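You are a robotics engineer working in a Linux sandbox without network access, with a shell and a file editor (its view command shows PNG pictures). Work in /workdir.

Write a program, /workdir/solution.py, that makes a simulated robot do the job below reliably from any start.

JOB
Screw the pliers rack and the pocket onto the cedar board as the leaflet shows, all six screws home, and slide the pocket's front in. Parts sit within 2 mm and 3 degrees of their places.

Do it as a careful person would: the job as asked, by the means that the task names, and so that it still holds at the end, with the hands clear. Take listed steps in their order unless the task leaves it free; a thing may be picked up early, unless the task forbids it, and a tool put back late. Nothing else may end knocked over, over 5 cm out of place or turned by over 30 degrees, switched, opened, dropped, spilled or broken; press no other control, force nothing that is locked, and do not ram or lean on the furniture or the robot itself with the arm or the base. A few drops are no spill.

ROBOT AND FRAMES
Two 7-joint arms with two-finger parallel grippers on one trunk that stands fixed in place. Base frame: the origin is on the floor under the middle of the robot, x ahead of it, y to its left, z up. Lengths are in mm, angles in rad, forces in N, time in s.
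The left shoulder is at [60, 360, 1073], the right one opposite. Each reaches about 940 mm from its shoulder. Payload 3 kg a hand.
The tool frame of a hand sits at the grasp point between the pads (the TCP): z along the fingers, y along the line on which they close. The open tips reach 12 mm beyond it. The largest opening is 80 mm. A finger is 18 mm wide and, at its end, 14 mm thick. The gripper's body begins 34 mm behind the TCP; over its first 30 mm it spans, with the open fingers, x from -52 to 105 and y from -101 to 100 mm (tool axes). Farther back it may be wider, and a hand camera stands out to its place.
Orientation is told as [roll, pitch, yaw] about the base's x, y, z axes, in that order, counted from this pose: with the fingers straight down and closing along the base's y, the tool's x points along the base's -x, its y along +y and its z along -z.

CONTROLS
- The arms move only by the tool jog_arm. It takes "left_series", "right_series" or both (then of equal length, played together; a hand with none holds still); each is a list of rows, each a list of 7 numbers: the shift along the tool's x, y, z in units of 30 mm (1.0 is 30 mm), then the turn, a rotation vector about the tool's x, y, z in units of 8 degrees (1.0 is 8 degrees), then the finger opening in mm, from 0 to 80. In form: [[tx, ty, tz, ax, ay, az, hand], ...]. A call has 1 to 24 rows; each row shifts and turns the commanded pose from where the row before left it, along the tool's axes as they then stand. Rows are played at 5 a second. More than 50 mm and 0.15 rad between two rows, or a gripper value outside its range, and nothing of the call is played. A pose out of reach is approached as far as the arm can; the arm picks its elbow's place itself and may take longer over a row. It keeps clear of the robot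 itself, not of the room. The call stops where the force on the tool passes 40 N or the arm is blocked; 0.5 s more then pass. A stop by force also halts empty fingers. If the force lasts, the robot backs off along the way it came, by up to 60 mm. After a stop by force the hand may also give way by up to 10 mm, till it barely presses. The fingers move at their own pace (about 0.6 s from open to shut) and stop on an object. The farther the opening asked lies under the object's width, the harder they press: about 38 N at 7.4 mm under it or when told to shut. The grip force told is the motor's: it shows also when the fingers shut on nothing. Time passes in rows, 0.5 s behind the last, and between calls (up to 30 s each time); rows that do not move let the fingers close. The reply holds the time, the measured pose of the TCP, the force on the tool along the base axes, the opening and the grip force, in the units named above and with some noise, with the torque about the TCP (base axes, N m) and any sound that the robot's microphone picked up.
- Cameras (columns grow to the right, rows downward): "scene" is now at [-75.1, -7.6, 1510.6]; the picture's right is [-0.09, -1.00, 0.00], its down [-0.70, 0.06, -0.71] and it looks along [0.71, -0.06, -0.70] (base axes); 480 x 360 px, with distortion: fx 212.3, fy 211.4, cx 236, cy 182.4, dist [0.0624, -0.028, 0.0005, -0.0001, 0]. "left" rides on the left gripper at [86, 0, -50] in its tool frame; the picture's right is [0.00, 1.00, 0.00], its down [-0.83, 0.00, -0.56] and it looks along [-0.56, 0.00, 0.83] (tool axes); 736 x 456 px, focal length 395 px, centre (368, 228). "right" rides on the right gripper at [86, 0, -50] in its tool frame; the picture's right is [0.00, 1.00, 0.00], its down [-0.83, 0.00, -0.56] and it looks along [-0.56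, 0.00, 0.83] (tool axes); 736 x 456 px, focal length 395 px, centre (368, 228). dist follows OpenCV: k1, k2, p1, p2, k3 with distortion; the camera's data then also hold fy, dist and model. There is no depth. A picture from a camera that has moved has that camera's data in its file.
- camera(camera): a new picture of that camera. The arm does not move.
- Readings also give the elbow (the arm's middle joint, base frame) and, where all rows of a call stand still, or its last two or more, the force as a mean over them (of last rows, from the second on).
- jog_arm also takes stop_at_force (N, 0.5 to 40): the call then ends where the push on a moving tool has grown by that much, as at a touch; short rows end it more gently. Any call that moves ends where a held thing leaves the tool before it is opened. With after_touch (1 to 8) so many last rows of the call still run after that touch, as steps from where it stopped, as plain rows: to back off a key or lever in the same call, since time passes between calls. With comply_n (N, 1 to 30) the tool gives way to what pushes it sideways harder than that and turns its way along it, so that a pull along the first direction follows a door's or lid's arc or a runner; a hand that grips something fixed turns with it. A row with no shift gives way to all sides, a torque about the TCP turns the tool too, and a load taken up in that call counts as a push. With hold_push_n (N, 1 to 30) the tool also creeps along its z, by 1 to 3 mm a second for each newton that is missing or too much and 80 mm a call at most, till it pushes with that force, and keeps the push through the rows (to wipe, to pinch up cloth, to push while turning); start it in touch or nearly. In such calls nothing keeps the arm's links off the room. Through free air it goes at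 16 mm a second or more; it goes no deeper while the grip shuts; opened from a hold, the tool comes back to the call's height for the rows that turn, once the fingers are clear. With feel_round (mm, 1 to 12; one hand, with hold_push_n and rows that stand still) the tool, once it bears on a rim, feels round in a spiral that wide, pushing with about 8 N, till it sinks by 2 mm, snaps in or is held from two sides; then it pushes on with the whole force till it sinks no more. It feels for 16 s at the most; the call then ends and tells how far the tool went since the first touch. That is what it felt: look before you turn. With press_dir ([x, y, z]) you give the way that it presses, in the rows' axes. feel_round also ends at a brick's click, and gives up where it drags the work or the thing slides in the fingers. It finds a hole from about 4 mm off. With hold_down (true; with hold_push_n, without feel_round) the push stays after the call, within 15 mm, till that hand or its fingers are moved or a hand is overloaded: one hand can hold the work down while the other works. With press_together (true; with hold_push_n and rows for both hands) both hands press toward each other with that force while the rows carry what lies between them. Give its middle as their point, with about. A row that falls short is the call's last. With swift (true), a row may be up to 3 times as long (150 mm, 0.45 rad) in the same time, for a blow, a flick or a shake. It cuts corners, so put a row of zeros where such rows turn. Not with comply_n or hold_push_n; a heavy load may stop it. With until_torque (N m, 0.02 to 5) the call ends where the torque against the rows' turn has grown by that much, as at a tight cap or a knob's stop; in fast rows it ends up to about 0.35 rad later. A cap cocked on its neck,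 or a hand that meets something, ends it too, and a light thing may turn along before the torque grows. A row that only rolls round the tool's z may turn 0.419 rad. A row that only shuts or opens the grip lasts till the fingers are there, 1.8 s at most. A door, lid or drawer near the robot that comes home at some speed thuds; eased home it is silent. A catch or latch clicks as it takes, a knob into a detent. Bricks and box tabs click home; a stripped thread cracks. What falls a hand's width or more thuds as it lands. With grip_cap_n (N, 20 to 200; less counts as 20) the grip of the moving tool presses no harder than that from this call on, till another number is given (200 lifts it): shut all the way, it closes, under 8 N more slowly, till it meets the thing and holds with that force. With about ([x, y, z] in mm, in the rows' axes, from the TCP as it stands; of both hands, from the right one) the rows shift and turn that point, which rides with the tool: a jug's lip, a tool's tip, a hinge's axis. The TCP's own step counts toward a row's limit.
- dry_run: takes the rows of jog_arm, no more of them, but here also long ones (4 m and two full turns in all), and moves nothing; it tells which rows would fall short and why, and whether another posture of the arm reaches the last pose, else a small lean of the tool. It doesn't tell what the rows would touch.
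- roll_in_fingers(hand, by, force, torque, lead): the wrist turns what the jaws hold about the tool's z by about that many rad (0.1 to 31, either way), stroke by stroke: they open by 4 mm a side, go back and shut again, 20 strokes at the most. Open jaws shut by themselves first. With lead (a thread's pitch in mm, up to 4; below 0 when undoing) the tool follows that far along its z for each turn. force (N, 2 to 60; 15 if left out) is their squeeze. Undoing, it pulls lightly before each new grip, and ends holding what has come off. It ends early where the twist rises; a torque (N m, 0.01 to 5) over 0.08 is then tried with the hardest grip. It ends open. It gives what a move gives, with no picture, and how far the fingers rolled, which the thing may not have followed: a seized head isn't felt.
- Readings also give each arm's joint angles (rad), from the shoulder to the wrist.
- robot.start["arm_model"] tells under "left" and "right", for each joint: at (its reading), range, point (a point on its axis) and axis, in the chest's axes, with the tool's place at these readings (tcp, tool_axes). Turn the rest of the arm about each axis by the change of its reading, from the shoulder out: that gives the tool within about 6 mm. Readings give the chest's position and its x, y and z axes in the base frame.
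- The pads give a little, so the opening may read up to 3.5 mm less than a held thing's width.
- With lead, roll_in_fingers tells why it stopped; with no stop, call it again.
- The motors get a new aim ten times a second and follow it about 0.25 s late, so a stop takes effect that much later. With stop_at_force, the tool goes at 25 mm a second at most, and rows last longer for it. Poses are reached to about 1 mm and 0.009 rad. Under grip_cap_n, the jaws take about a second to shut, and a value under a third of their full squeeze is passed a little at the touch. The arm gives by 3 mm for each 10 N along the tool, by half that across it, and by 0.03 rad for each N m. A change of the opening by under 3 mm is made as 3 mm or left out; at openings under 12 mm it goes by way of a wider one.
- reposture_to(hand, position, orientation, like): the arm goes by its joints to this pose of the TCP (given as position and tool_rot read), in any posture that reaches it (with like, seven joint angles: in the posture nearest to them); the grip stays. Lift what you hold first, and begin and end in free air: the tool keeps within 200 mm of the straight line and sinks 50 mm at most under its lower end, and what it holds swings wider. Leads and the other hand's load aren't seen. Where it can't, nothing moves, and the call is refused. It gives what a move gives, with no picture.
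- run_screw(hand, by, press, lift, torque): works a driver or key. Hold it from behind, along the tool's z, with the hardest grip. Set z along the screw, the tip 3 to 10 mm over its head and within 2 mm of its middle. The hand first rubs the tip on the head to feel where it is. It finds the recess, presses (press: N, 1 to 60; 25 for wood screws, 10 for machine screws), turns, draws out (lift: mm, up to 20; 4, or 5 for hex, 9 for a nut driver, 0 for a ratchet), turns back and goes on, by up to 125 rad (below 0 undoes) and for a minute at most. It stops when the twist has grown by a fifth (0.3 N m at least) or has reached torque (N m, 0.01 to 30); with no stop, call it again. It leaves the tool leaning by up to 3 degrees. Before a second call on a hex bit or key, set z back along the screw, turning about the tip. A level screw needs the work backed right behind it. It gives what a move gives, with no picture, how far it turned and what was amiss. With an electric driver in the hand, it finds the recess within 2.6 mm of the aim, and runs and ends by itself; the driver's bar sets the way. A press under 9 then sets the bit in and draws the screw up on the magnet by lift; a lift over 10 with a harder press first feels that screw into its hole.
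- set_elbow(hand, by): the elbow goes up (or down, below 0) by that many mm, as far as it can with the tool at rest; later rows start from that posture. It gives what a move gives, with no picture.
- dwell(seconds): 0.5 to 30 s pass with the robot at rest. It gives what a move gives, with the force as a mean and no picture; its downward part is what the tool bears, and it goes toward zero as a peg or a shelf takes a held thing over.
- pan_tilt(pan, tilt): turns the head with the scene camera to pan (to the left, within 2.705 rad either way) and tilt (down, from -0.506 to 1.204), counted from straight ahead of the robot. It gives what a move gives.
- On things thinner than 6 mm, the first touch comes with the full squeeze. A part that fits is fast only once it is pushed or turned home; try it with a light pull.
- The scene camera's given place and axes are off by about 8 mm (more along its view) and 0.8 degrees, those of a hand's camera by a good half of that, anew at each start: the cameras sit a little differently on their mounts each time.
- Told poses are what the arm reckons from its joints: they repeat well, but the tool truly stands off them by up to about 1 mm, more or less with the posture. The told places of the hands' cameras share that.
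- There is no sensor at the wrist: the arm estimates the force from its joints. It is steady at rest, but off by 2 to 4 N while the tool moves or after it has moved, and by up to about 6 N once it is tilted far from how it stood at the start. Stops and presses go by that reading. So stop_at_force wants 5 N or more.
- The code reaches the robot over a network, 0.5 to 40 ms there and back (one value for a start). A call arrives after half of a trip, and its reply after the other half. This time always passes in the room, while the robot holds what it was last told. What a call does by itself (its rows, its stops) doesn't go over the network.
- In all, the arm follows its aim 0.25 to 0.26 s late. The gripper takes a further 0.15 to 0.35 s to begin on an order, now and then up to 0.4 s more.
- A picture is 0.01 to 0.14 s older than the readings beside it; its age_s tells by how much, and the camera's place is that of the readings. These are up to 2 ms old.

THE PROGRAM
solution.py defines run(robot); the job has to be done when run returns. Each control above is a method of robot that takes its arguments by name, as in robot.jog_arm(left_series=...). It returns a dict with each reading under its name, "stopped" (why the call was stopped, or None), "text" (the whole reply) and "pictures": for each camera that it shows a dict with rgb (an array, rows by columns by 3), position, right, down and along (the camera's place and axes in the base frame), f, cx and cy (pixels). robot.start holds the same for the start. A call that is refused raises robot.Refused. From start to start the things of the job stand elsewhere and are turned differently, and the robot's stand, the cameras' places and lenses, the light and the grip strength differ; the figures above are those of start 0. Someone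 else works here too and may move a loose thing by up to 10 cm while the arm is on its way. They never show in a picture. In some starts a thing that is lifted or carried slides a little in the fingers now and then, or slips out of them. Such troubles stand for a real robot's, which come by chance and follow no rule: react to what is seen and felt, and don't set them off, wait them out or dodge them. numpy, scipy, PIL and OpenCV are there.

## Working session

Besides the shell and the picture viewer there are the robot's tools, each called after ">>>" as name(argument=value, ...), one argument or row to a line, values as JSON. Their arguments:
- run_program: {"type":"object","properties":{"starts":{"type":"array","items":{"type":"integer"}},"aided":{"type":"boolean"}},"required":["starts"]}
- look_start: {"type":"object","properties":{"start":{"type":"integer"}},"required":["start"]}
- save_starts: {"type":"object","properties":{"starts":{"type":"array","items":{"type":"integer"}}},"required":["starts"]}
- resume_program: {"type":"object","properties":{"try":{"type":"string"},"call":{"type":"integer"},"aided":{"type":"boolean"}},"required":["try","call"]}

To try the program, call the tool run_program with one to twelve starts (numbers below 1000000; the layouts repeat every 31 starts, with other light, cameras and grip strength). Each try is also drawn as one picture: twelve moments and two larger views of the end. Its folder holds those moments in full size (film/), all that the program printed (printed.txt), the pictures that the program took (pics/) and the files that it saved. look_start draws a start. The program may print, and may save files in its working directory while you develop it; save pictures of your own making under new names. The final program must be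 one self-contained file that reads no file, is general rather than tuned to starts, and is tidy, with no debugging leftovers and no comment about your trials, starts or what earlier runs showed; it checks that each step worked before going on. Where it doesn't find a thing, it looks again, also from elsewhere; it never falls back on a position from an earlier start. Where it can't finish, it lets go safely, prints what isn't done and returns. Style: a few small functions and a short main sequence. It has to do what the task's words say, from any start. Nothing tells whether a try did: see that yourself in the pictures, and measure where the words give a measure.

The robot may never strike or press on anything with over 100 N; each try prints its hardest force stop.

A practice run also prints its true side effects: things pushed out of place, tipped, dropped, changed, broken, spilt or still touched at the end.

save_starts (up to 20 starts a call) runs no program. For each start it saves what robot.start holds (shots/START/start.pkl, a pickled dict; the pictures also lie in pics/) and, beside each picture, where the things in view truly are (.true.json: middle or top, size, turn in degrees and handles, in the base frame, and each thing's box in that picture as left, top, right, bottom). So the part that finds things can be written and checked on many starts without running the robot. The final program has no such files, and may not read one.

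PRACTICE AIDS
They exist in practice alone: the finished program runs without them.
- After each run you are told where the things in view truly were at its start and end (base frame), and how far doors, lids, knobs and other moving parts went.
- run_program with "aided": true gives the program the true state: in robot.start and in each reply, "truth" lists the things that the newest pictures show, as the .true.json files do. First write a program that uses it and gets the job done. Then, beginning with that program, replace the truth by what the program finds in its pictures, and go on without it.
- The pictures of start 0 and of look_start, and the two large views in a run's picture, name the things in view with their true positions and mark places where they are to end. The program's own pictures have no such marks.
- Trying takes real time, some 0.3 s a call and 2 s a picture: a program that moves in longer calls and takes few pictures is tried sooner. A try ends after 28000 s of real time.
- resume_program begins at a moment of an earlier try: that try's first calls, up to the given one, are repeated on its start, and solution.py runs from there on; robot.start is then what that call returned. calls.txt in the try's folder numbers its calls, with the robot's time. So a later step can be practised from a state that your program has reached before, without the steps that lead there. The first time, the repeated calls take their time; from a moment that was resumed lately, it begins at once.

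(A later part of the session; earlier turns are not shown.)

```bash
cd /workdir; cat dev/p4.py
```

```text
# ---------------------------------------------------------------- handling the parts

def grips(shape, tilt):
    """Ways to hold a part: the tool's pose in the part's frame, and the width between the pads."""
    near = frame(-20 if tilt else 0, 0, 4 * tilt) @ hand_at((0, 0, 0), 0, tilt)
    if shape is FRONT:
        return [(frame(28, 0, 19.5, yaw) @ near, 10) for yaw in (QUARTER, -QUARTER)] + \
               [(hand_at((28, 0, 18), yaw, tilt), 65) for yaw in (0, np.pi)]
    return [(frame(0, 0, min(18, shape.size[2] + 1), yaw) @ near, shape.size[1]) for yaw in (0, np.pi)]


def finger_room(bench, part, hand, width):
    """The free room beside the part where the fingers of that hand pose go."""
    pads = apply(hand, [(x, side * width / 2, 6) for x in (-10, 0, 10) for side in (-1, 1)])
    higher = [thing for thing in bench.things if thing is not part and thing.top > hand[2, 3] - 13.5]
    return min(thing.distance(pads).min() for thing in higher)


def choose_grip(bench, part, goals=None):
    """The handiest upright grip for taking the part to one of the goals; with none, a leaning one will do."""
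    arm, options = bench.left, []
    for tilt in [0] if goals else np.arange(0, 0.56, 0.05):
        for (grip, width), goal in itertools.product(grips(part.shape, tilt), goals or [part.pose]):
            hands = [part.pose @ grip, goal @ grip]
            room = finger_room(bench, part, hands[0], width)
            if min(map(arm.slack, hands)) > 0 and room > 19:
                cost = 5 * tilt + sum(abs(arm.twist(hand)) for hand in hands) + (room < 24) + (width > 60)
                options.append((cost, grip, width, goal))
    return min(options, key=lambda option: option[0])[1:] if options else None


def check_hold(bench, arm, view):
    """Measures whether and how the part has slid in the fingers."""
    part = bench.held(arm)
    require(arm.holds(part), f'the {part.shape.name} has slipped out of the fingers')
    still = fit(view, part, 0, ('y',) if part.width > 10 else ('x',))[1]
    pose, match = fit(view, part, 6, ('x', 'z', 'pitch') if part.width > 10 else ('y', 'z', 'roll'), ANYHOW)
    log('hold', part.shape.name, desc(inv(part.pose) @ pose), round(still, 2), round(match, 2))
    require(max(still, match) > 0.4, f'the {part.shape.name} is not seen in the fingers')
    if match > still + 0.15:
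        part.put(pose, arm)


def grasp(bench, arm, part, grip, width):
    """Comes down on a part from just above, grips it and measures how it lies in the fingers."""
    hand = part.pose @ grip
    arm.settle(raised(hand, 25), [(20, 0, 0), (-20, 0, 0)], 0.8)
    arm.move(raised(hand, 6), pace=8)
    arm.move(hand, pace=2, stop_at_force=15)
    arm.set_grip(0)
    require(abs(arm.opening - width + 0.5) < 3, f'the fingers have not closed on the {part.shape.name}')
    pose, match = fit(arm.look(bench.things), part, 2.5)
    log('grasp', desc(inv(part.pose) @ pose), desc(inv(arm.pose @ inv(grip)) @ pose), round(match, 2))
    part.put(pose if match > 0.5 else arm.pose @ inv(grip), arm)
    part.width = width


def pick(bench, arm, part, grip, width):
    """Takes a part after a last look at it, and lifts it."""
    arm.grip = min(80.0, width + 2 * np.clip(finger_room(bench, part, part.pose @ grip, width) - 18, 3.5, 12))
    arm.travel(raised(part.pose @ grip, 45), CARRY)
    expect(arm.look(bench.things), part, 8)
    grasp(bench, arm, part, grip, width)
    arm.move(raised(arm.pose, 40), pace=10)
    require(arm.holds(part), f'the {part.shape.name} has slipped out of the fingers')


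def let_go(bench, arm, carrier=None):
    """Opens the fingers a little and lifts the hand off its part."""
    part = bench.held(arm)
    part.put(part.pose, carrier)
    arm.set_grip(min(80.0, part.width + 9))
    arm.move(raised(arm.pose, 50), pace=15)


def lower(bench, arm, goal):
    """Sets the held part down at goal with a light push; gives how far above it the part has stayed."""
    part = bench.held(arm)
    hand = goal @ inv(part.local)
    arm.move(raised(hand, 0.5), pace=2)
    arm.press(7)
    return arm.height - hand[2, 3]


def free_spot(bench, part, lane):
    """The nearest pose on the table where the held part lies clear of everything and is easy to take again."""
    arm, others = bench.left, [thing for thing in bench.things if thing.carrier is None] + list(lane)
    spots = [frame(x, y, TABLE, turn + yaw_of(part.pose) - yaw_of(arm.pose))
             for x in range(540, 860, 20) for y in range(-100, 700, 20)
             for turn in ((0, -0.8, -QUARTER) if part.shape is BAR else (0,))]
    for room in (36, 26, 20):
        for spot in sorted(spots, key=lambda spot: apart(spot, part.pose)[0]):
            parked = Thing(part.shape, spot)
            if (arm.slack(hand_at(parked.middle)) > 2 * room - 32 and arm.slack(spot @ inv(part.local)) > 8
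                    and bench.table.margin(parked.points).min() > room - 12
                    and all(parked.gap(other) > room for other in others)):
                return spot
    raise Setback(f'there is no free spot for the {part.shape.name}')


def put_down(bench, arm, lane=()):
    """Lays the held part on a free spot off the board's lane; the right hand lays the front back on the blocks."""
    part, carrier = bench.held(bench.use(arm)), None if arm is bench.left else bench.board
    spot = carrier.pose @ ON_BLOCKS if carrier else free_spot(bench, part, lane)
    log('put down', part.shape.name, desc(spot))
    arm.travel(raised(spot @ inv(part.local), 40), CARRY, 25)
    check_hold(bench, arm, arm.look(bench.things))
    arm.move(raised(spot @ inv(part.local), 6), pace=10)
    require(abs(lower(bench, arm, spot)) < 6, f'the {part.shape.name} has not come down flat')
    let_go(bench, arm)
    part.put(spot, carrier)


def in_the_way(thing, lane, room):
    gaps = [thing.gap(passing) for passing in lane]
    return gaps[-1] < room or min(gaps) < min(room, gaps[0] - 2)


def way_out(bench, part):
    """The shortest shift that takes a part to where the fingers get at it."""
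    start = part.pose
    others = [thing for thing in bench.things if thing is not part and thing.top > start[2, 3] + 4]
    for length, angle in itertools.product((20, 35, 50, 70, 100), np.arange(16) * np.pi / 8):
        shift = -length * np.array([np.cos(angle), np.sin(angle), 0])
        lane = [Thing(part.shape, frame(*share * shift) @ start) for share in np.linspace(0, 1, 8)]
        if bench.table.margin(lane[-1].points).min() > 10 and not any(in_the_way(thing, lane, 8) for thing in others):
            part.put(frame(*0.75 * shift) @ start)
            free = choose_grip(bench, part)
            part.put(start)
            if free:
                return frame(*shift)
    raise Setback(f'the {part.shape.name} cannot be reached')


def slide_clear(bench, part):
    """Draws a part that is hemmed in or too far off into the open, with the fingertips pressed on it."""
    arm, shift = bench.use(bench.left), way_out(bench, part)
    point = apply(part.pose, (0, 0, part.shape.face)) + 15 * UP
    touches = [hand_at(point, arm.bearing(point), tilt) for tilt in np.arange(0, 0.66, 0.05)]
    touch = next((touch for touch in touches if min(arm.slack(touch), arm.slack(shift @ touch)) > 3), touches[-1])
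    log('slide', desc(part.pose), desc(shift), desc(touch))
    arm.grip = 0.0
    arm.travel(raised(touch, 20), CARRY)
    arm.move(touch, pace=5, stop_at_force=10)
    arm.press(7)
    arm.move(shift @ arm.pose, pace=6, hold_push_n=7, press_dir=(-arm.pose[2, :3]).tolist())
    arm.move(raised(arm.pose, 40))
    arm.grip = 80.0
    part.put(shift @ part.pose)
    expect(look_at(bench, part.middle, 230, arm.bearing(part.middle)), part, 14)


def park(bench, part, lane=()):
    if not choose_grip(bench, part):
        slide_clear(bench, part)
    choice = choose_grip(bench, part)
    require(choice, f'the {part.shape.name} cannot be reached')
    pick(bench, bench.use(bench.left), part, *choice[:2])
    put_down(bench, bench.left, lane)


def tipping_pose(bench, part):
    """The lowest free pose at which the hand, leaning over, has the held part past its balance."""
    arm, others = bench.left, [thing for thing in bench.things if thing.carrier not in bench.arms]
    leaning = hand_at((0, 0, 0), 0, -np.arctan2(*part.shape.size[1:]) - 0.05)
    on_edge = 1 - apply(leaning @ part.local, corners(part.shape.bounds))[:, 2].min()
    around, options = np.vstack([thing.points for thing in others]), []
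    for x, y, yaw in itertools.product(range(540, 820, 15), range(100, 700, 15), (-2.1, -1.5, -0.8, 0)):
        spot = frame(x, y, TABLE, yaw)
        ahead, aside, up = apply(inv(spot), around).T
        below_body = up[(abs(ahead - 35) < 65) & (abs(aside) < 110)].max(initial=0)
        hand = raised(spot @ leaning, max(on_edge, below_body + 2 - apply(leaning, GRIPPER_EDGE)[2]))
        if (not np.any((abs(ahead) < 34) & (abs(aside) < part.width / 2 + 24)) and bench.board.distance(spot[:3, 3]) > 0
                and bench.table.margin(spot[:3, 3]) > 45 and min(arm.slack(hand), arm.slack(spot @ DOWN) - 50) > 5):
            options.append((hand[2, 3] + 0.01 * apart(spot, part.pose)[0], hand))
    require(options, f'there is no room to turn the {part.shape.name} over')
    return min(options, key=lambda option: option[0])[1]


def roll_over(bench, part):
    """Takes a tumbled part by its ends and tips it onto its next face, always the same way round."""
    arm, (length, _, height) = bench.use(bench.left), part.shape.size
    ends = [frame(0, 0, height + 1, yaw) @ hand_at((0, 0, 0), 0, 0.15) for yaw in (QUARTER, -QUARTER)]
    grip = min(ends, key=lambda grip: abs(arm.twist(part.pose @ grip) + 0.79))
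    if arm.slack(part.pose @ grip) < 0 or finger_room(bench, part, part.pose @ grip, length) < 24:
        return park(bench, part)
    pick(bench, arm, part, grip, length)
    hand = tipping_pose(bench, part)
    log('tip over', desc(hand))
    arm.travel(raised(hand, 15), CARRY + 10, 25)
    arm.probe(hand, pace=3, stop_at_force=12)
    let_go(bench, arm)
    part.put(frame(*part.middle[:2], TABLE, yaw_of(hand) + QUARTER))
    expect(look_at(bench, part.middle, 230, arm.bearing(part.middle)), part, 24)


def get_to_know(bench, part):
    """Finds out how a spacer or block lies, and sets it upright if it has tumbled."""
    for _ in range(8):
        if part.known:
            return
        if not sights_of(bench.left, part):
            park(bench, part)
        elif not inspect(bench, part):
            roll_over(bench, part)
    require(part.known, f'the {part.shape.name} does not come to lie upright')


def offset(part, place):
    """How far the part's corners lie from that pose: sideways, and up or down."""
    points = corners(part.shape.bounds)
    gaps = apply(part.pose, points) - apply(place, points)
    return norm(gaps[:, :2], axis=1).max(), np.abs(gaps[:, 2]).max()


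def fetch(bench, shape, goal):
    """Takes the handiest loose part of that shape. Gives it, its grip, and the turn by which it may differ from goal."""
    parts = [part for part in bench.loose() if part.kind is shape]
    require(parts, f'no {shape.name} is left on the table')
    for part in parts:
        get_to_know(bench, part)
    goals = [goal, goal @ frame(yaw=np.pi)] if shape is BAR else [goal]
    part = min(parts, key=lambda part: round(abs(wrap(yaw_of(part.pose) - yaw_of(goal))) / np.pi) * 1000
               + norm(part.middle - goal[:3, 3]))
    if not choose_grip(bench, part, goals):
        park(bench, part)
    choice = choose_grip(bench, part, goals)
    require(choice, f'the {shape.name} cannot be taken to its place')
    pick(bench, bench.use(bench.left), part, *choice[:2])
    return part, choice[0], inv(goal) @ choice[2]


def seat(bench, part, place):
    """Sets the held part on its place and lets go; gives how far it is then seen to lie from it."""
    arm, board = bench.left, bench.board
    goal = board.pose @ place
    arm.settle(raised(goal @ inv(part.local), 6), apply(part.local, corners(part.shape.bounds)[::2]), 0.35)
    proud = lower(bench, arm, goal)
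    log('proud', round(proud, 2), offset(part, goal))
    if proud > 1.8 and part.shape in (SPACER, BLOCK):
        arm.press(10, feel_round=2.5)
        log('felt', offset(part, goal))
    let_go(bench, arm)
    view = arm.look(bench.things)
    expect(view, board)
    pose, match = fit(view, part, 6, fine=ANYHOW, start=board.pose @ place)
    require(match > 0.45, f'the {part.shape.name} is not seen on the board')
    part.put(pose)
    log('mounted', part.shape.name, desc(inv(board.pose @ place) @ pose), np.round([*offset(part, board.pose @ place), match], 2))
    return offset(part, board.pose @ place)


def mount(bench, shape, place):
    """Sets a part on its place, which is told in the board's frame, and corrects it till it sits there."""
    arm, board = bench.left, bench.board
    part, grip, turn = fetch(bench, shape, board.pose @ place)
    arm.travel(frame(-10, 30, 40) @ board.pose @ place @ turn @ inv(part.local), CARRY, 25)
    view = arm.look(bench.things)
    check_hold(bench, arm, view)
    expect(view, board)
    for allowed in np.array([0.9, 1.1, 1.3, 1.5]) + {BAR: 0.6, FRONT: 3}.get(shape, 0):
        aside, above = seat(bench, part, place @ turn)
        if aside < allowed and above < 1.7:
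            part.put(board.pose @ place, board)
            return
        grasp(bench, arm, part, grip, part.width)
        arm.move(raised(arm.pose, 8), pace=4)
    raise Setback(f'the {shape.name} does not sit in its place')


# ---------------------------------------------------------------- bringing the board within reach

DRIVER_TILT, TIP_CARRY = 0.3, TABLE + 103


def board_slack(bench, pose):
    """How well both hands reach all their work on a board at that pose."""
    block = hand_at(apply(pose, (146, 0, 34)), yaw_of(pose) + QUARTER)
    screw = apply(pose, (-145, 20, TIP_CARRY + DRIVER_GRIP - TABLE))
    entry = hand_at(apply(pose, (106, 100, 45)), yaw_of(pose) + np.pi)
    right = bench.right
    return min(bench.left.slack(block), right.slack(hand_at(screw, right.bearing(screw), DRIVER_TILT)), right.slack(entry))


def lane_of(start, goal, bend):
    """The board on its way to goal; bend makes it go more sideways first."""
    turn, shift = wrap(yaw_of(goal) - yaw_of(start)), goal[:3, 3] - start[:3, 3]
    shares = np.linspace(0, 1, 11)
    return [Thing(BOARD, frame(*start[:3, 3] + shift * [t - bend * t * (1 - t), t + bend * t * (1 - t), 0],
                               yaw_of(start) + t * turn)) for t in shares]


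def plan_lane(bench):
    """The board's way to where both hands reach it, past the stand and the tool block."""
    start, fixed = bench.board.pose, [bench.stand, bench.holder]
    goals = [frame(x, y, TABLE, np.radians(yaw)) for x in range(640, 720, 10) for y in range(-10, 90, 10)
             for yaw in range(-102, -77, 4)]
    rated = [(min(board_slack(bench, goal), 18) - 0.03 * apart(start, goal)[0] - 5 * apart(start, goal)[1], goal)
             for goal in goals if board_slack(bench, goal) > 2
             and bench.table.margin(apply(goal, corners(BOARD.bounds))).min() > 0]
    for (_, goal), bend in itertools.product(sorted(rated, key=lambda rating: -rating[0]), (0, 0.5, 1)):
        lane = lane_of(start, goal, bend)
        if not any(in_the_way(thing, lane, 16) for thing in fixed):
            return lane
    raise Setback('there is no room for the board within reach of both hands')


def drag(bench, lane):
    """Draws the board along the lane with a fingertip of each hand pressed on it."""
    for tilt in np.arange(0, 0.5, 0.05):
        touches = [hand_at((x, -54, 31), QUARTER, tilt) for x in (-150, 112)]
        if all(arm.slack(raised(lane[0].pose @ touch, 20)) > 4 for arm, touch in zip(bench.arms, touches)):
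            break
    for arm in bench.arms:
        arm.grip = 0.0
    for height, pace in [(150, 40), (20, 25), (2, 5)]:
        move_both(bench, [[raised(lane[0].pose @ touch, height)] for touch in touches], pace)
    move_both(bench, [[arm.pose] * 3 for arm in bench.arms], hold_push_n=10)
    pressed = [inv(lane[0].pose) @ arm.pose for arm in bench.arms]
    move_both(bench, [[step.pose @ touch for step in lane[1:]] for touch in pressed], 15, hold_push_n=10)
    bench.board.put(lane[-1].pose)
    move_both(bench, [[raised(arm.pose, 120)] for arm in bench.arms])


def see_board(bench, lane):
    """Finds the board at the end of the lane, or wherever along it it has stayed."""
    board = bench.board
    view = look_at(bench, lane[-1].middle, 330, yaw_of(lane[-1].pose) + QUARTER)
    board.put(max((fit(view, board, 25, start=step.pose) for step in lane), key=lambda found: found[1])[0])
    expect(view, board)


def bring_board(bench):
    """Clears a lane and draws the board to where both hands reach all of it; the fingertips may slip on the way."""
    board = bench.board
    for _ in range(3):
        lane = plan_lane(bench)
        log('lane', desc(lane[0].pose), desc(lane[-1].pose), board_slack(bench, lane[-1].pose))
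        for part in sorted(bench.loose(), key=lambda part: part.middle[0]):
            if in_the_way(part, lane, 26):
                park(bench, part, lane)
        see_board(bench, lane[:1])
        require(apart(board.pose, lane[0].pose)[0] < 8, 'the board has been moved')
        drag(bench, lane)
        see_board(bench, lane)
        if board_slack(bench, board.pose) > 0.6 * board_slack(bench, lane[-1].pose):
            return
    require(board_slack(bench, board.pose) > 0, 'the board has not come within reach')
```

```bash
cd /workdir; cat dev/p5.py dev/dbg.py dev/m2.py dev/go.sh dev/build.sh
```

```text
# ---------------------------------------------------------------- the driver and the screws

SCREW, BIT_DEPTH, POINT = 32.0, 3.0, 2.7
GIVE = np.array([0.19, 0.0, 0.3])  # how the tip gives way under a push: mm per N, in the driver's frame
NUDGES = [np.array([radius * np.cos(2.4 * k), radius * np.sin(2.4 * k), 0])
          for k, radius in enumerate([0, 0, *np.linspace(1.0, 2.6, 12)])]


def with_tip(bench, point, yaw=None):
    """The right hand's pose that has the driver upright with its tip at that point."""
    arm = bench.right
    return frame(*point, arm.bearing(point) if yaw is None else yaw) @ inv(bench.held(arm).local)


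def tip_height(bench):
    return bench.held(bench.right).pose[2, 3]


def carry_tip(bench, point, yaw=None):
    bench.right.travel(with_tip(bench, point, yaw), TIP_CARRY + DRIVER_GRIP)


def lift_tip(bench, height=TIP_CARRY):
    arm, driver = bench.right, bench.held(bench.right)
    if driver.load:
        arm.move(driver.pose @ frame(*GIVE * driver.load) @ inv(driver.local), pace=3)
        driver.load = 0
    arm.move(raised(arm.pose, height - tip_height(bench)), pace=12)


def driver_seen(view, driver):
    """The pose that the view suggests for the held driver, which can slide and pivot between the pads."""
    pose = fit(view, driver, 4, ('y', 'roll'), start=driver.pose @ inv(driver.bias))[0]
    pose, match = fit(view, driver, 7, ('z', 'pitch'), ('y', 'z', 'pitch', 'roll'), pose)
    require(match > 0.6 and view.arm.holds(driver), 'the driver is not seen in the fingers')
    return pose


def check_driver(bench, view):
    driver = bench.held(bench.right)
    pose = driver_seen(view, driver) @ driver.bias
    log('driver', desc(inv(driver.pose) @ pose), 'tip in tool', (inv(view.tool) @ pose)[:3, 3].round(2).tolist())
    driver.put(pose, bench.right)


def look_past_driver(bench, target, side, height=TIP_CARRY):
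    """A view that has target beside the held driver, to its right (side 1) or left (-1)."""
    arm = bench.use(bench.right)
    pose = with_tip(bench, (*target[:2], height))
    camera = pose @ arm.mount
    ray = camera[:3, :3] @ (-0.42 * side, -0.33, 1)
    seen = camera[:3, 3] + ray * (target[2] - camera[2, 3]) / ray[2]
    arm.travel(frame(*(target - seen)) @ pose, TIP_CARRY + DRIVER_GRIP)
    view = arm.look(bench.things)
    check_driver(bench, view)
    return view


def aim_tip(bench, point, yaw=None):
    """Brings the tip to a point just over its work."""
    pose, tip = with_tip(bench, point, yaw), bench.held(bench.right).local[:3, 3]
    bench.right.travel(raised(pose, 6), TIP_CARRY + DRIVER_GRIP)
    bench.right.settle(pose, [tip], 0.4)


def driver_home(holder):
    """The driver's pose in the left hole of the tool block."""
    return holder.pose @ frame(yaw=0 if holder.pose[1, 0] < 0 else np.pi) @ frame(-42, 0, 6, QUARTER)


def porch(holder):
    """A point for the tip in front of the driver's hole, from where the way in is free."""
    return apply(driver_home(holder), (-120, 0, TIP_CARRY - TABLE - 6))


def take_driver(bench):
    arm, holder = bench.use(bench.right), bench.holder
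    arm.grip = 80.0
    arm.travel(arm.sight(holder.middle + 35 * UP, 390, yaw_of(driver_home(holder))), TABLE + 280)
    view = arm.look(bench.things)
    expect(view, holder, 12)
    driver = Thing(DRIVER, driver_home(holder))
    for tilt in np.arange(DRIVER_TILT, 0.66, 0.03):
        grip = hand_at((0, 0, DRIVER_GRIP), 0, tilt)
        if arm.slack(raised(driver.pose @ grip, 80)) > 2:
            break
    arm.travel(raised(driver.pose @ grip, 55), TABLE + 270)
    pose, match = fit(arm.look(bench.things), driver, 6, ('x', 'y'))
    log('driver in holder', tilt, desc(inv(driver.pose) @ pose), match)
    require(match > 0.5, 'the driver is not seen in the tool block')
    arm.settle(raised(pose @ grip, 8), [(0, 0, 0)], 0.6)
    arm.move(pose @ grip, pace=3)
    arm.set_grip(0)
    require(abs(arm.opening - 42) < 3, 'the fingers have not closed on the driver')
    view = arm.look(bench.things)
    driver.put(pose, arm)
    driver.width, driver.bias, driver.load = 42, np.eye(4), 0
    seen = driver_seen(view, driver)
    ray = apply(inv(seen), view.camera[:3, 3])
    driver.bias = frame(*ray * (pose - seen)[2, 3] / ray[2])
    log('bias', desc(driver.bias), desc(inv(pose) @ seen @ driver.bias))
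    driver.put(seen @ driver.bias, arm)
    bench.things.append(driver)
    lift_tip(bench, TABLE + 84)
    arm.move(with_tip(bench, porch(holder), yaw_of(pose)))


def return_driver(bench):
    arm, holder, driver = bench.use(bench.right), bench.holder, bench.held(bench.right)
    view = look_past_driver(bench, apply(driver_home(holder), (0, 0, 64)), 1, TIP_CARRY + 20)
    expect(view, holder, 8)
    home = driver_home(holder)
    carry_tip(bench, porch(holder), yaw_of(home))
    over = with_tip(bench, home[:3, 3] + 68 * UP, yaw_of(home))
    arm.move(raised(over, 10))
    arm.settle(over, [driver.local[:3, 3]], 0.4)
    arm.move(raised(over, -14), pace=2, stop_at_force=10)
    arm.move(raised(over, -65), pace=5, stop_at_force=15)
    arm.press(6)
    log('returned', tip_height(bench) - home[2, 3])
    require(tip_height(bench) < home[2, 3] + 5, 'the driver has not gone into its hole')
    arm.set_grip(80)
    bench.things.remove(driver)
    arm.move(raised(arm.pose, 60), pace=15)
    arm.travel(arm.rest, TABLE + 270)


def screw_heads(bench):
    """Looks at the stand; gives the heads of the screws in it, the nearest first."""
    view = look_past_driver(bench, bench.stand.middle, 1)
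    expect(view, bench.stand, 10)
    places = [bench.stand.pose @ frame(x, y, 37) for x in (-30, 0, 30) for y in (-15, 15)]
    log('heads', [[round(float(view.likeness(grid(place, 2.4, 0.8), t).mean()), 2) for t in (STEEL, TAN)] for place in places])
    heads = [place[:3, 3] for place in places
             if (view.likeness(grid(place, 2.4, 0.8), STEEL) - 0.3 * view.likeness(grid(place, 2.4, 0.8), TAN)).mean() > 0.1]
    return sorted(heads, key=lambda head: head[0] - head[1])


def set_bit(bench, head):
    """Presses the bit on a head till it turns and drops in, allowing for the arm's giving way forward."""
    arm, driver = bench.right, bench.held(bench.right)
    aim_tip(bench, head + 3 * UP)
    log('   aimed', np.round(apply(inv(driver.pose), head), 1))
    as_held, level = inv(driver.local), raised(driver.pose, head[2] - tip_height(bench))
    arm.move(level @ as_held, level @ frame(-2.3, 0, -4.5) @ as_held, pace=1.3)
    log('   pressed', np.round(apply(inv(driver.pose), head), 1))
    if tip_height(bench) > head[2] - 1.6:
        arm.move(*[driver.pose @ frame(1.5 * np.cos(a), 1.5 * np.sin(a), -0.1 * a) @ as_held for a in range(8)])
        log('   circled', np.round(apply(inv(driver.pose), head), 1))


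def take_screw(bench):
    """Draws a screw from the stand on the magnetic bit, unless one is out already that has not yet bitten."""
    left = 6 - sum(len(part.started) for part in bench.things)
    for nudge in NUDGES:
        heads = screw_heads(bench)
        if len(heads) < left:
            return
        set_bit(bench, heads[0] + 1.3 * nudge)
        lift_tip(bench)
    raise Setback('no screw comes with the bit')


def feel_down(bench, *points):
    """Takes the tip slowly through these points, without turning the driver, till it bears on something."""
    arm, tip = bench.right, bench.held(bench.right).pose[:3, 3]
    arm.probe(*[frame(*point - tip) @ arm.pose for point in points], pace=1.5, stop_at_force=7)
    log('   rests', np.round(bench.held(arm).pose[:3, 3] - bench.mouth, 1))
    return tip_height(bench)


def thread_screw(bench, mouth):
    """Lowers the screw on the bit into the part's hole, feeling for it."""
    for nudge in NUDGES[1:]:
        aim_tip(bench, mouth + nudge + (SCREW - BIT_DEPTH + 2) * UP)
        if any(feel_down(bench, mouth + nudge + 18 * UP) < mouth[2] + 22 for _ in range(2)):
            return
    raise Setback('the screw does not go into its hole')


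def drive_to(bench, level, force):
    """Presses the driver, which makes it run, and keeps it upright till its tip is at that level or sinks no more."""
    arm, driver = bench.right, bench.held(bench.right)
    start = driver.pose
    for count in range(12):
        before, astray = tip_height(bench), apply(inv(start), driver.pose[:3, 3])
        shift = start[:3, :2] @ (GIVE * (driver.load - force) - 0.6 * astray)[:2]
        driver.load = force
        require(not arm.press(force, 6, shift), 'the driver has been stopped')
        log('   driving', force, np.round(bench.held(bench.right).pose[:3, 3] - bench.mouth, 1), 0)
        require(before - tip_height(bench) < 2.5 + force / 4, 'the bit has slipped off the screw')
        if tip_height(bench) < level or count and before - tip_height(bench) < 0.25:
            break
    return tip_height(bench) < level


def start_screw(bench, rest):
    """Pecks with the screw till the tip rests as low as it does over the pilot hole, and the screw bites there.

    Gives where the tip has rested."""
    for count, nudge in enumerate(NUDGES):
        feel_down(bench, rest + nudge + 5 * UP, rest + nudge - 9 * UP)
        tip = bench.held(bench.right).pose[:3, 3]
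        if tip[2] < rest[2] + 1.5 + 0.1 * count and drive_to(bench, rest[2] - 2.2, 15):
            return tip
        lift_tip(bench, rest[2] + 5)
    raise Setback('the screw has not found its pilot hole')


def hole_offset(bench, view, part, place, hole):
    """How far from its place the view shows the hole of a part that is not yet screwed tight."""
    if part.screwed:
        return np.zeros(3)
    part.put(part.pose)
    expect(view, part, 5)
    offset = apply(part.pose, (hole, 0, 0)) - apply(bench.board.pose @ place, (hole, 0, 0))
    log('place', desc(inv(bench.board.pose @ place) @ part.pose))
    require(part.started or norm(offset) < 3, f'the {part.shape.name} has left its place')
    part.put(part.pose, bench.board)
    return offset


def look_at_board(bench, point):
    """Corrects the board's pose by a view past the held driver; gives the view and where it shows that point of the board."""
    view = look_past_driver(bench, apply(bench.board.pose, point), -1)
    expect(view, bench.board)
    return view, view.on_plane(view.project(apply(bench.board.pose, point)), TABLE + point[2])


def drive_screw(bench, place, hole, tight):
    """Screws the part at that place on the board through its hole at that x: home, or only till the screw has bitten."""
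    part = bench.part_at(place)
    top, fresh = apply(place, (hole, 0, part.shape.size[2])), hole not in part.started
    if not bench.held(bench.use(bench.right)):
        take_driver(bench)
    if fresh:
        take_screw(bench)
    view, mouth = look_at_board(bench, top)
    bench.mouth = mouth
    error, standing = np.median(bench.aim_errors, axis=0), SCREW - part.shape.size[2] - POINT
    home = mouth + error - BIT_DEPTH * UP
    thread_screw(bench, mouth + error + hole_offset(bench, view, part, place, hole))
    rested = start_screw(bench, home + standing * UP)
    if fresh:
        require(rested[2] > home[2] + standing - 3, 'there is no screw on the bit')
        bench.aim_errors.append(error + rested - home - standing * UP)
        part.started.append(hole)
        log('aim error', bench.aim_errors[-1].round(1))
    if tight:
        drive_to(bench, home[2] + 4, 19)
        drive_to(bench, home[2] - 5, 29)
        log('screwed', np.round([tip_height(bench) - home[2]], 2))
        require(-4.5 < tip_height(bench) - home[2] < 1.8, 'the screw is not home')
        part.screwed.append(hole)
    lift_tip(bench)
    confirm(look_at_board(bench, top)[0], part, 3 if tight else 10)
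    log('moved', (apply(bench.board.pose, top) - mouth).round(1), 'local', desc(part.local))


# ---------------------------------------------------------------- the pocket's front

ON_BLOCKS, IN_GROOVES, HOME = frame(106, -10, 36, QUARTER), frame(106, 47, 26, QUARTER), frame(106, 5, 26, QUARTER)


def in_grooves(bench, gap=0.0):
    """The front's pose in line with the grooves, as the blocks have come to stand, that far from home."""
    turn = np.mean([wrap(2 * yaw_of(block.local) - np.pi) / 2 for block in bench.all(BLOCK)])
    return bench.board.pose @ frame(106, 0, 26, QUARTER + turn) @ frame(5 + gap)


def gap_seen(bench, held_as):
    """How far the front is from home. The board slides easily, so this takes a new look at it."""
    arm, board = bench.right, bench.board
    front = Thing(FRONT, arm.pose @ held_as)
    view = arm.look([front if thing.shape is FRONT else thing for thing in bench.things])
    pose, match = fit(view, board, 12)
    require(match > 0.45, 'the board is not seen under the front')
    log('board', desc(inv(board.pose) @ pose), round(match, 2))
    board.put(pose)
    log('advance', desc(inv(in_grooves(bench)) @ front.pose))
    return (inv(in_grooves(bench)) @ front.pose)[0, 3]


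def advance(bench, held_as, gap):
    """Moves the front on toward that gap; gives the gap reached."""
    bench.right.probe(in_grooves(bench, gap) @ inv(held_as), pace=3, stop_at_force=12)
    return gap_seen(bench, held_as)


def way_in(bench):
    """The front's poses on its way in: one corner first, then against that groove's wall for the other to follow."""
    poses = []
    for step, gap in enumerate(np.linspace(62, 46, 22)):
        aside, yaw = np.interp(gap, [53.5, 55.5], [1.2, -2]), np.interp(gap, [46, 51], [0, 0.1])
        poses.append(in_grooves(bench, gap) @ frame(-33, aside, 0.8 * np.sin(step) * (gap > 49), yaw) @ frame(33))
    return poses


def enter_front(bench):
    """The right hand takes the front off the blocks, which tells it their height, and sets it into their grooves."""
    arm, front, (grip, width) = bench.use(bench.right), bench.part_at(ON_BLOCKS), grips(FRONT, 0)[0]
    arm.travel(raised(front.pose @ grip, 45), CARRY)
    expect(arm.look(bench.things), bench.board)
    pick(bench, arm, front, grip, width)
    arm.move(raised(in_grooves(bench, 66) @ inv(front.local), 25))
    for lift in (0, -0.8, 0.8, -1.5, 1.5):
        check_hold(bench, arm, arm.look(bench.things))
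        hands = [raised(pose @ inv(front.local), lift) for pose in way_in(bench)]
        arm.settle(hands[0], apply(front.local, corners(FRONT.solids[0])[::2]), 0.6)
        try:
            arm.probe(*hands, stop_at_force=12)
            if gap_seen(bench, front.local) < 51 and advance(bench, front.local, 40) < 46:
                let_go(bench, arm)
                return front.put(bench.board.pose @ IN_GROOVES, bench.board)
        finally:
            if bench.held(arm):
                arm.move(in_grooves(bench, 68) @ inv(front.local), pace=4)
    raise Setback('the front does not go into the grooves')


def push_front(bench):
    """Pushes the front home with one pad, which leaves it free to find its way in the grooves."""
    arm, front = bench.use(bench.right), bench.part_at(IN_GROOVES)
    pushed_as, gap, arm.grip = inv(frame(-35) @ grips(FRONT, 0)[0][0]), 46, 80.0
    arm.travel(raised(in_grooves(bench, 54) @ inv(pushed_as), 30), CARRY)
    arm.move(in_grooves(bench, 54) @ inv(pushed_as), pace=5, stop_at_force=10)
    for _ in range(7):
        goal = max(gap - 16, -2.5)
        gap = advance(bench, pushed_as, goal)
        if goal < -2 and gap < 1.5:
            break
    arm.move(in_grooves(bench, gap + 4) @ inv(pushed_as), pace=3)
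    arm.move(raised(arm.pose, 50), pace=15)
    pose, match = fit(arm.look(bench.things), front, 4, fine=ANYHOW, start=in_grooves(bench))
    log('front in', desc(inv(in_grooves(bench)) @ pose), match)
    short, aside, above = np.abs((inv(in_grooves(bench)) @ pose)[:3, 3])
    require(match > 0.5 and short < 1.5 and max(aside, above) < 3.5, 'the front is not home')
    front.put(bench.board.pose @ HOME, bench.board)


# ---------------------------------------------------------------- the job

LEAFLET = [('left spacer', SPACER, frame(-145, 0, 16, QUARTER), [20]),
           ('right spacer', SPACER, frame(-5, 0, 16, QUARTER), [20]),
           ('bar', BAR, frame(-75, -20, 36), [70, -70]),
           ('left block', BLOCK, frame(66, 0, 16, QUARTER), [0]),
           ('right block', BLOCK, frame(146, 0, 16, -QUARTER), [0])]


def open_steps(bench):
    """What is left of the leaflet, in its order: what is to be done, the function and its arguments."""
    steps = []
    for name, shape, place, holes in LEAFLET:
        part = bench.part_at(place)
        if not part:
            steps.append((f'place the {name}', mount, (shape, place)))
        steps += [(f'start a screw of the {name}', drive_screw, (place, hole, False))
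                  for hole in holes[1:] if not (part and hole in part.started)]
        steps += [(f'drive a screw of the {name}', drive_screw, (place, hole, True))
                  for hole in holes if not (part and hole in part.screwed)]
    if bench.all(DRIVER):
        steps.append(('put the driver back', return_driver, ()))
    for name, step, arguments, done_at in [('fetch the front', mount, (FRONT, ON_BLOCKS), (ON_BLOCKS, IN_GROOVES, HOME)),
                                           ('set the front into the grooves', enter_front, (), (IN_GROOVES, HOME)),
                                           ('push the front home', push_front, (), (HOME,))]:
        if not bench.part_at(*done_at):
            steps.append((name, step, arguments))
    return steps


def lift_hands(bench):
    """Brings both hands up off the work, and notes what has slipped out of them."""
    for arm in bench.arms:
        thing = bench.held(arm)
        if thing and not arm.holds(thing):
            thing.lose()
            thing = None
        if thing is None and arm.grip < 80:
            arm.set_grip(min(80.0, arm.opening + 10))
        if thing and thing.shape is DRIVER:
            lift_tip(bench)
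        else:
            arm.probe(raised(arm.pose, max(0 if thing else 50, TABLE + 130 - arm.height)), pace=15)


def get_ready(bench):
    """Takes stock of the table, lays down any held part and brings the board within reach."""
    lift_hands(bench)
    require(not any(thing.kind is DRIVER for thing in bench.lost()), 'the driver has been dropped')
    require(not any(thing.started for thing in bench.lost()), 'a part has turned away on its screw')
    survey(bench)
    if not bench.left.calibrated:
        calibrate(bench, bench.right)
        calibrate(bench, bench.left)
        survey(bench)
    for arm in bench.arms[::-1]:
        if bench.held(arm) and bench.held(arm).shape is not DRIVER:
            put_down(bench, arm)
    if board_slack(bench, bench.board.pose) < (0 if bench.part_at(LEAFLET[0][2]) else 10):
        if bench.all(DRIVER):
            return_driver(bench)
        bring_board(bench)


def clear_hands(bench):
    """Lets go of what is still held, and takes both hands away."""
    lift_hands(bench)
    for arm in bench.arms:
        if bench.held(arm):
            return_driver(bench) if bench.held(arm).shape is DRIVER else put_down(bench, arm)
    for arm in bench.arms:
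        bench.use(arm)


def attempt(bench, name, step, arguments=()):
    log('=== STEP', name)
    try:
        step(bench, *arguments)
    except (Setback, bench.robot.Refused) as setback:
        print(f'Trying to {name}: {setback}.')
        return False
    return True


import pickle as _pickle, time as _time, builtins as _bi
def log(*a):
    with open('trace.txt', 'a') as f: _bi.print(*a, file=f)
def print(*a):
    log('PRINT', *a); _bi.print(*a, flush=True)
def desc(T):
    return np.round(T[:3,3],1).tolist()+np.degrees(Rotation.from_matrix(T[:3,:3]).as_euler('xyz'))[::-1].round(2).tolist()
def robot_keys(r): return [k for k in r if k.startswith(('left_','right_','chest','head','time'))]
class Spy:
    def __init__(s, robot, n=0):
        s._r, s.n, s.start, s.Refused = robot, n, robot.start, robot.Refused
    def __getattr__(s, name):
        f = getattr(s._r, name)
        def g(**kw):
            r = f(**kw); s.n += 1
            sides = [k[:-7] for k in kw if k.endswith('_series')] or [kw[k] for k in ('hand',) if k in kw]
            o = {k: (len(v) if k.endswith('_series') else np.round(v,2).tolist() if isinstance(v,list) else v) for k, v in kw.items()}
            line = f'  #{s.n} {name} {o} t={r.get("time")}'
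            for d in sides:
                line += f' | {r[d+"_position"]} {r[d+"_tool_rot"]} F{r[d+"_wrist_force"]} T{r[d+"_torque"]} o{r[d+"_opening"]} g{r[d+"_finger_force"]} J{np.round(r[d+"_joint angles"],1).tolist()}'
            extra = [l for l in r['text'].split('\n') if l.split(':')[0] not in robot_keys(r) and name != 'camera']
            log(line.replace('_series',''), *extra)
            return r
        return g
def save_state(bench):
    robot = bench.robot; n = robot.n
    def th(t): return (t.shape.name, None if t.local is NOWHERE else t.local, None if t.carrier is None else (t.carrier.side if isinstance(t.carrier, Arm) else bench.things.index(t.carrier)), {k:v for k,v in vars(t).items() if k not in ('shape','kind','local','carrier')}|{'sideways':t.shape is not t.kind})
    _pickle.dump(dict(n=n, things=[th(t) for t in bench.things], table=vars(bench.table), arms=[{k: v for k, v in vars(a).items() if k != 'robot'} for a in bench.arms],
        extra={k:v for k,v in vars(bench).items() if k not in ('robot','things','table','arms','left','right','board','holder','stand','outlooks')}), open(f'state_{n}.pkl', 'wb'))
    log(f'STATE {n}')
def load_state(robot, path):
    d = _pickle.load(open(path, 'rb')); bench = Bench.__new__(Bench)
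    bench.robot = Spy(robot, d['n']) if robot else None; bench.arms = []
    for a in d['arms']:
        arm = Arm.__new__(Arm); arm.squeeze=35; arm.joints=arm.easy_joints=[0,-0.1,0,2.2,0,1,0]; vars(arm).update(a); arm.robot = bench.robot; bench.arms.append(arm)
        if robot and arm.side+'_position' in robot.start: arm.note(robot.start)
    bench.left, bench.right = bench.arms; bench.outlooks = itertools.cycle(OUTLOOKS)
    bench.table = Table(); vars(bench.table).update(d['table']); bench.aim_errors=globals().get('TIPERR',[]); vars(bench).update(d['extra']); bench.aim_errors=bench.aim_errors or [np.zeros(3)]
    shapes = {s.name: s for s in globals().values() if isinstance(s, Shape)}
    bench.things = [Thing(shapes[n], NOWHERE if l is None else l) for n, l, c, e in d['things']]
    bench.board, bench.holder, bench.stand = bench.things[:3]
    for t, (n, l, c, e) in zip(bench.things, d['things']):
        t.carrier = None if c is None else getattr(bench, c) if isinstance(c, str) else bench.things[c]; vars(t).update(e); t.screwed=t.screwed or []; t.load=getattr(t,'load',0); t.shape=SIDEWAYS[t.kind] if e.get('sideways') else t.kind
    return bench
def _tints(self, points):
    logs = np.log((self.sample(self.project(points)) + 6) / self.arm.table_colour)
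    return np.dstack([-np.diff(logs), logs[..., 0]])
View.tints = _tints

def told_tool(picture):
    camera = frame(*picture['position'])
    camera[:3, :3] = Rotation.from_matrix(np.column_stack([picture[k] for k in ('right', 'down', 'along')])).as_matrix()
    return camera @ inv(nominal_mount())


def run(robot):
    import traceback
    bench = load_state(robot, f'/workdir/runs/{RESUME[0]}/state_{RESUME[1]}.pkl') if RESUME else Bench(Spy(robot))
    ready, setbacks = bool(RESUME) and bench.ready, 0
    try:
        for _ in range(STEPS):
            if setbacks >= BUDGET or not open_steps(bench): break
            bench.ready = ready; save_state(bench)
            ready = attempt(bench, *open_steps(bench)[0]) if ready else attempt(bench, 'get ready', get_ready)
            setbacks += not ready
        bench.ready = ready; save_state(bench)
        if STEPS == 999: attempt(bench, 'clear the hands', clear_hands)
        for name, _, _ in open_steps(bench)[:1]:
            print('Not done:', name)
    except Exception as e:
        print('CRASH', traceback.format_exc()[-600:])
#!/bin/bash
# go.sh BUDGET [RUN(025_0) CALL [STEPS]]
cd /workdir; dev/build.sh dev/m2.py
if [ -n "$2" ]; then R=$(basename runs/${2/_/_start}); echo "RESUME=('$R',$3)" >> solution.py; ls runs/$R/state_$3.pkl; else echo "RESUME=None" >> solution.py; fi
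echo "BUDGET=$1; STEPS=${4:-999}" >> solution.py
python3 -m pyflakes solution.py 2>/dev/null
#!/bin/bash
# build.sh MAIN : development build with logging
cd /workdir; cat dev/p1.py dev/p2.py dev/p3.py dev/p4.py dev/p5.py dev/dbg.py $1 > solution.py 2>/dev/null; python3 -m py_compile solution.py
```

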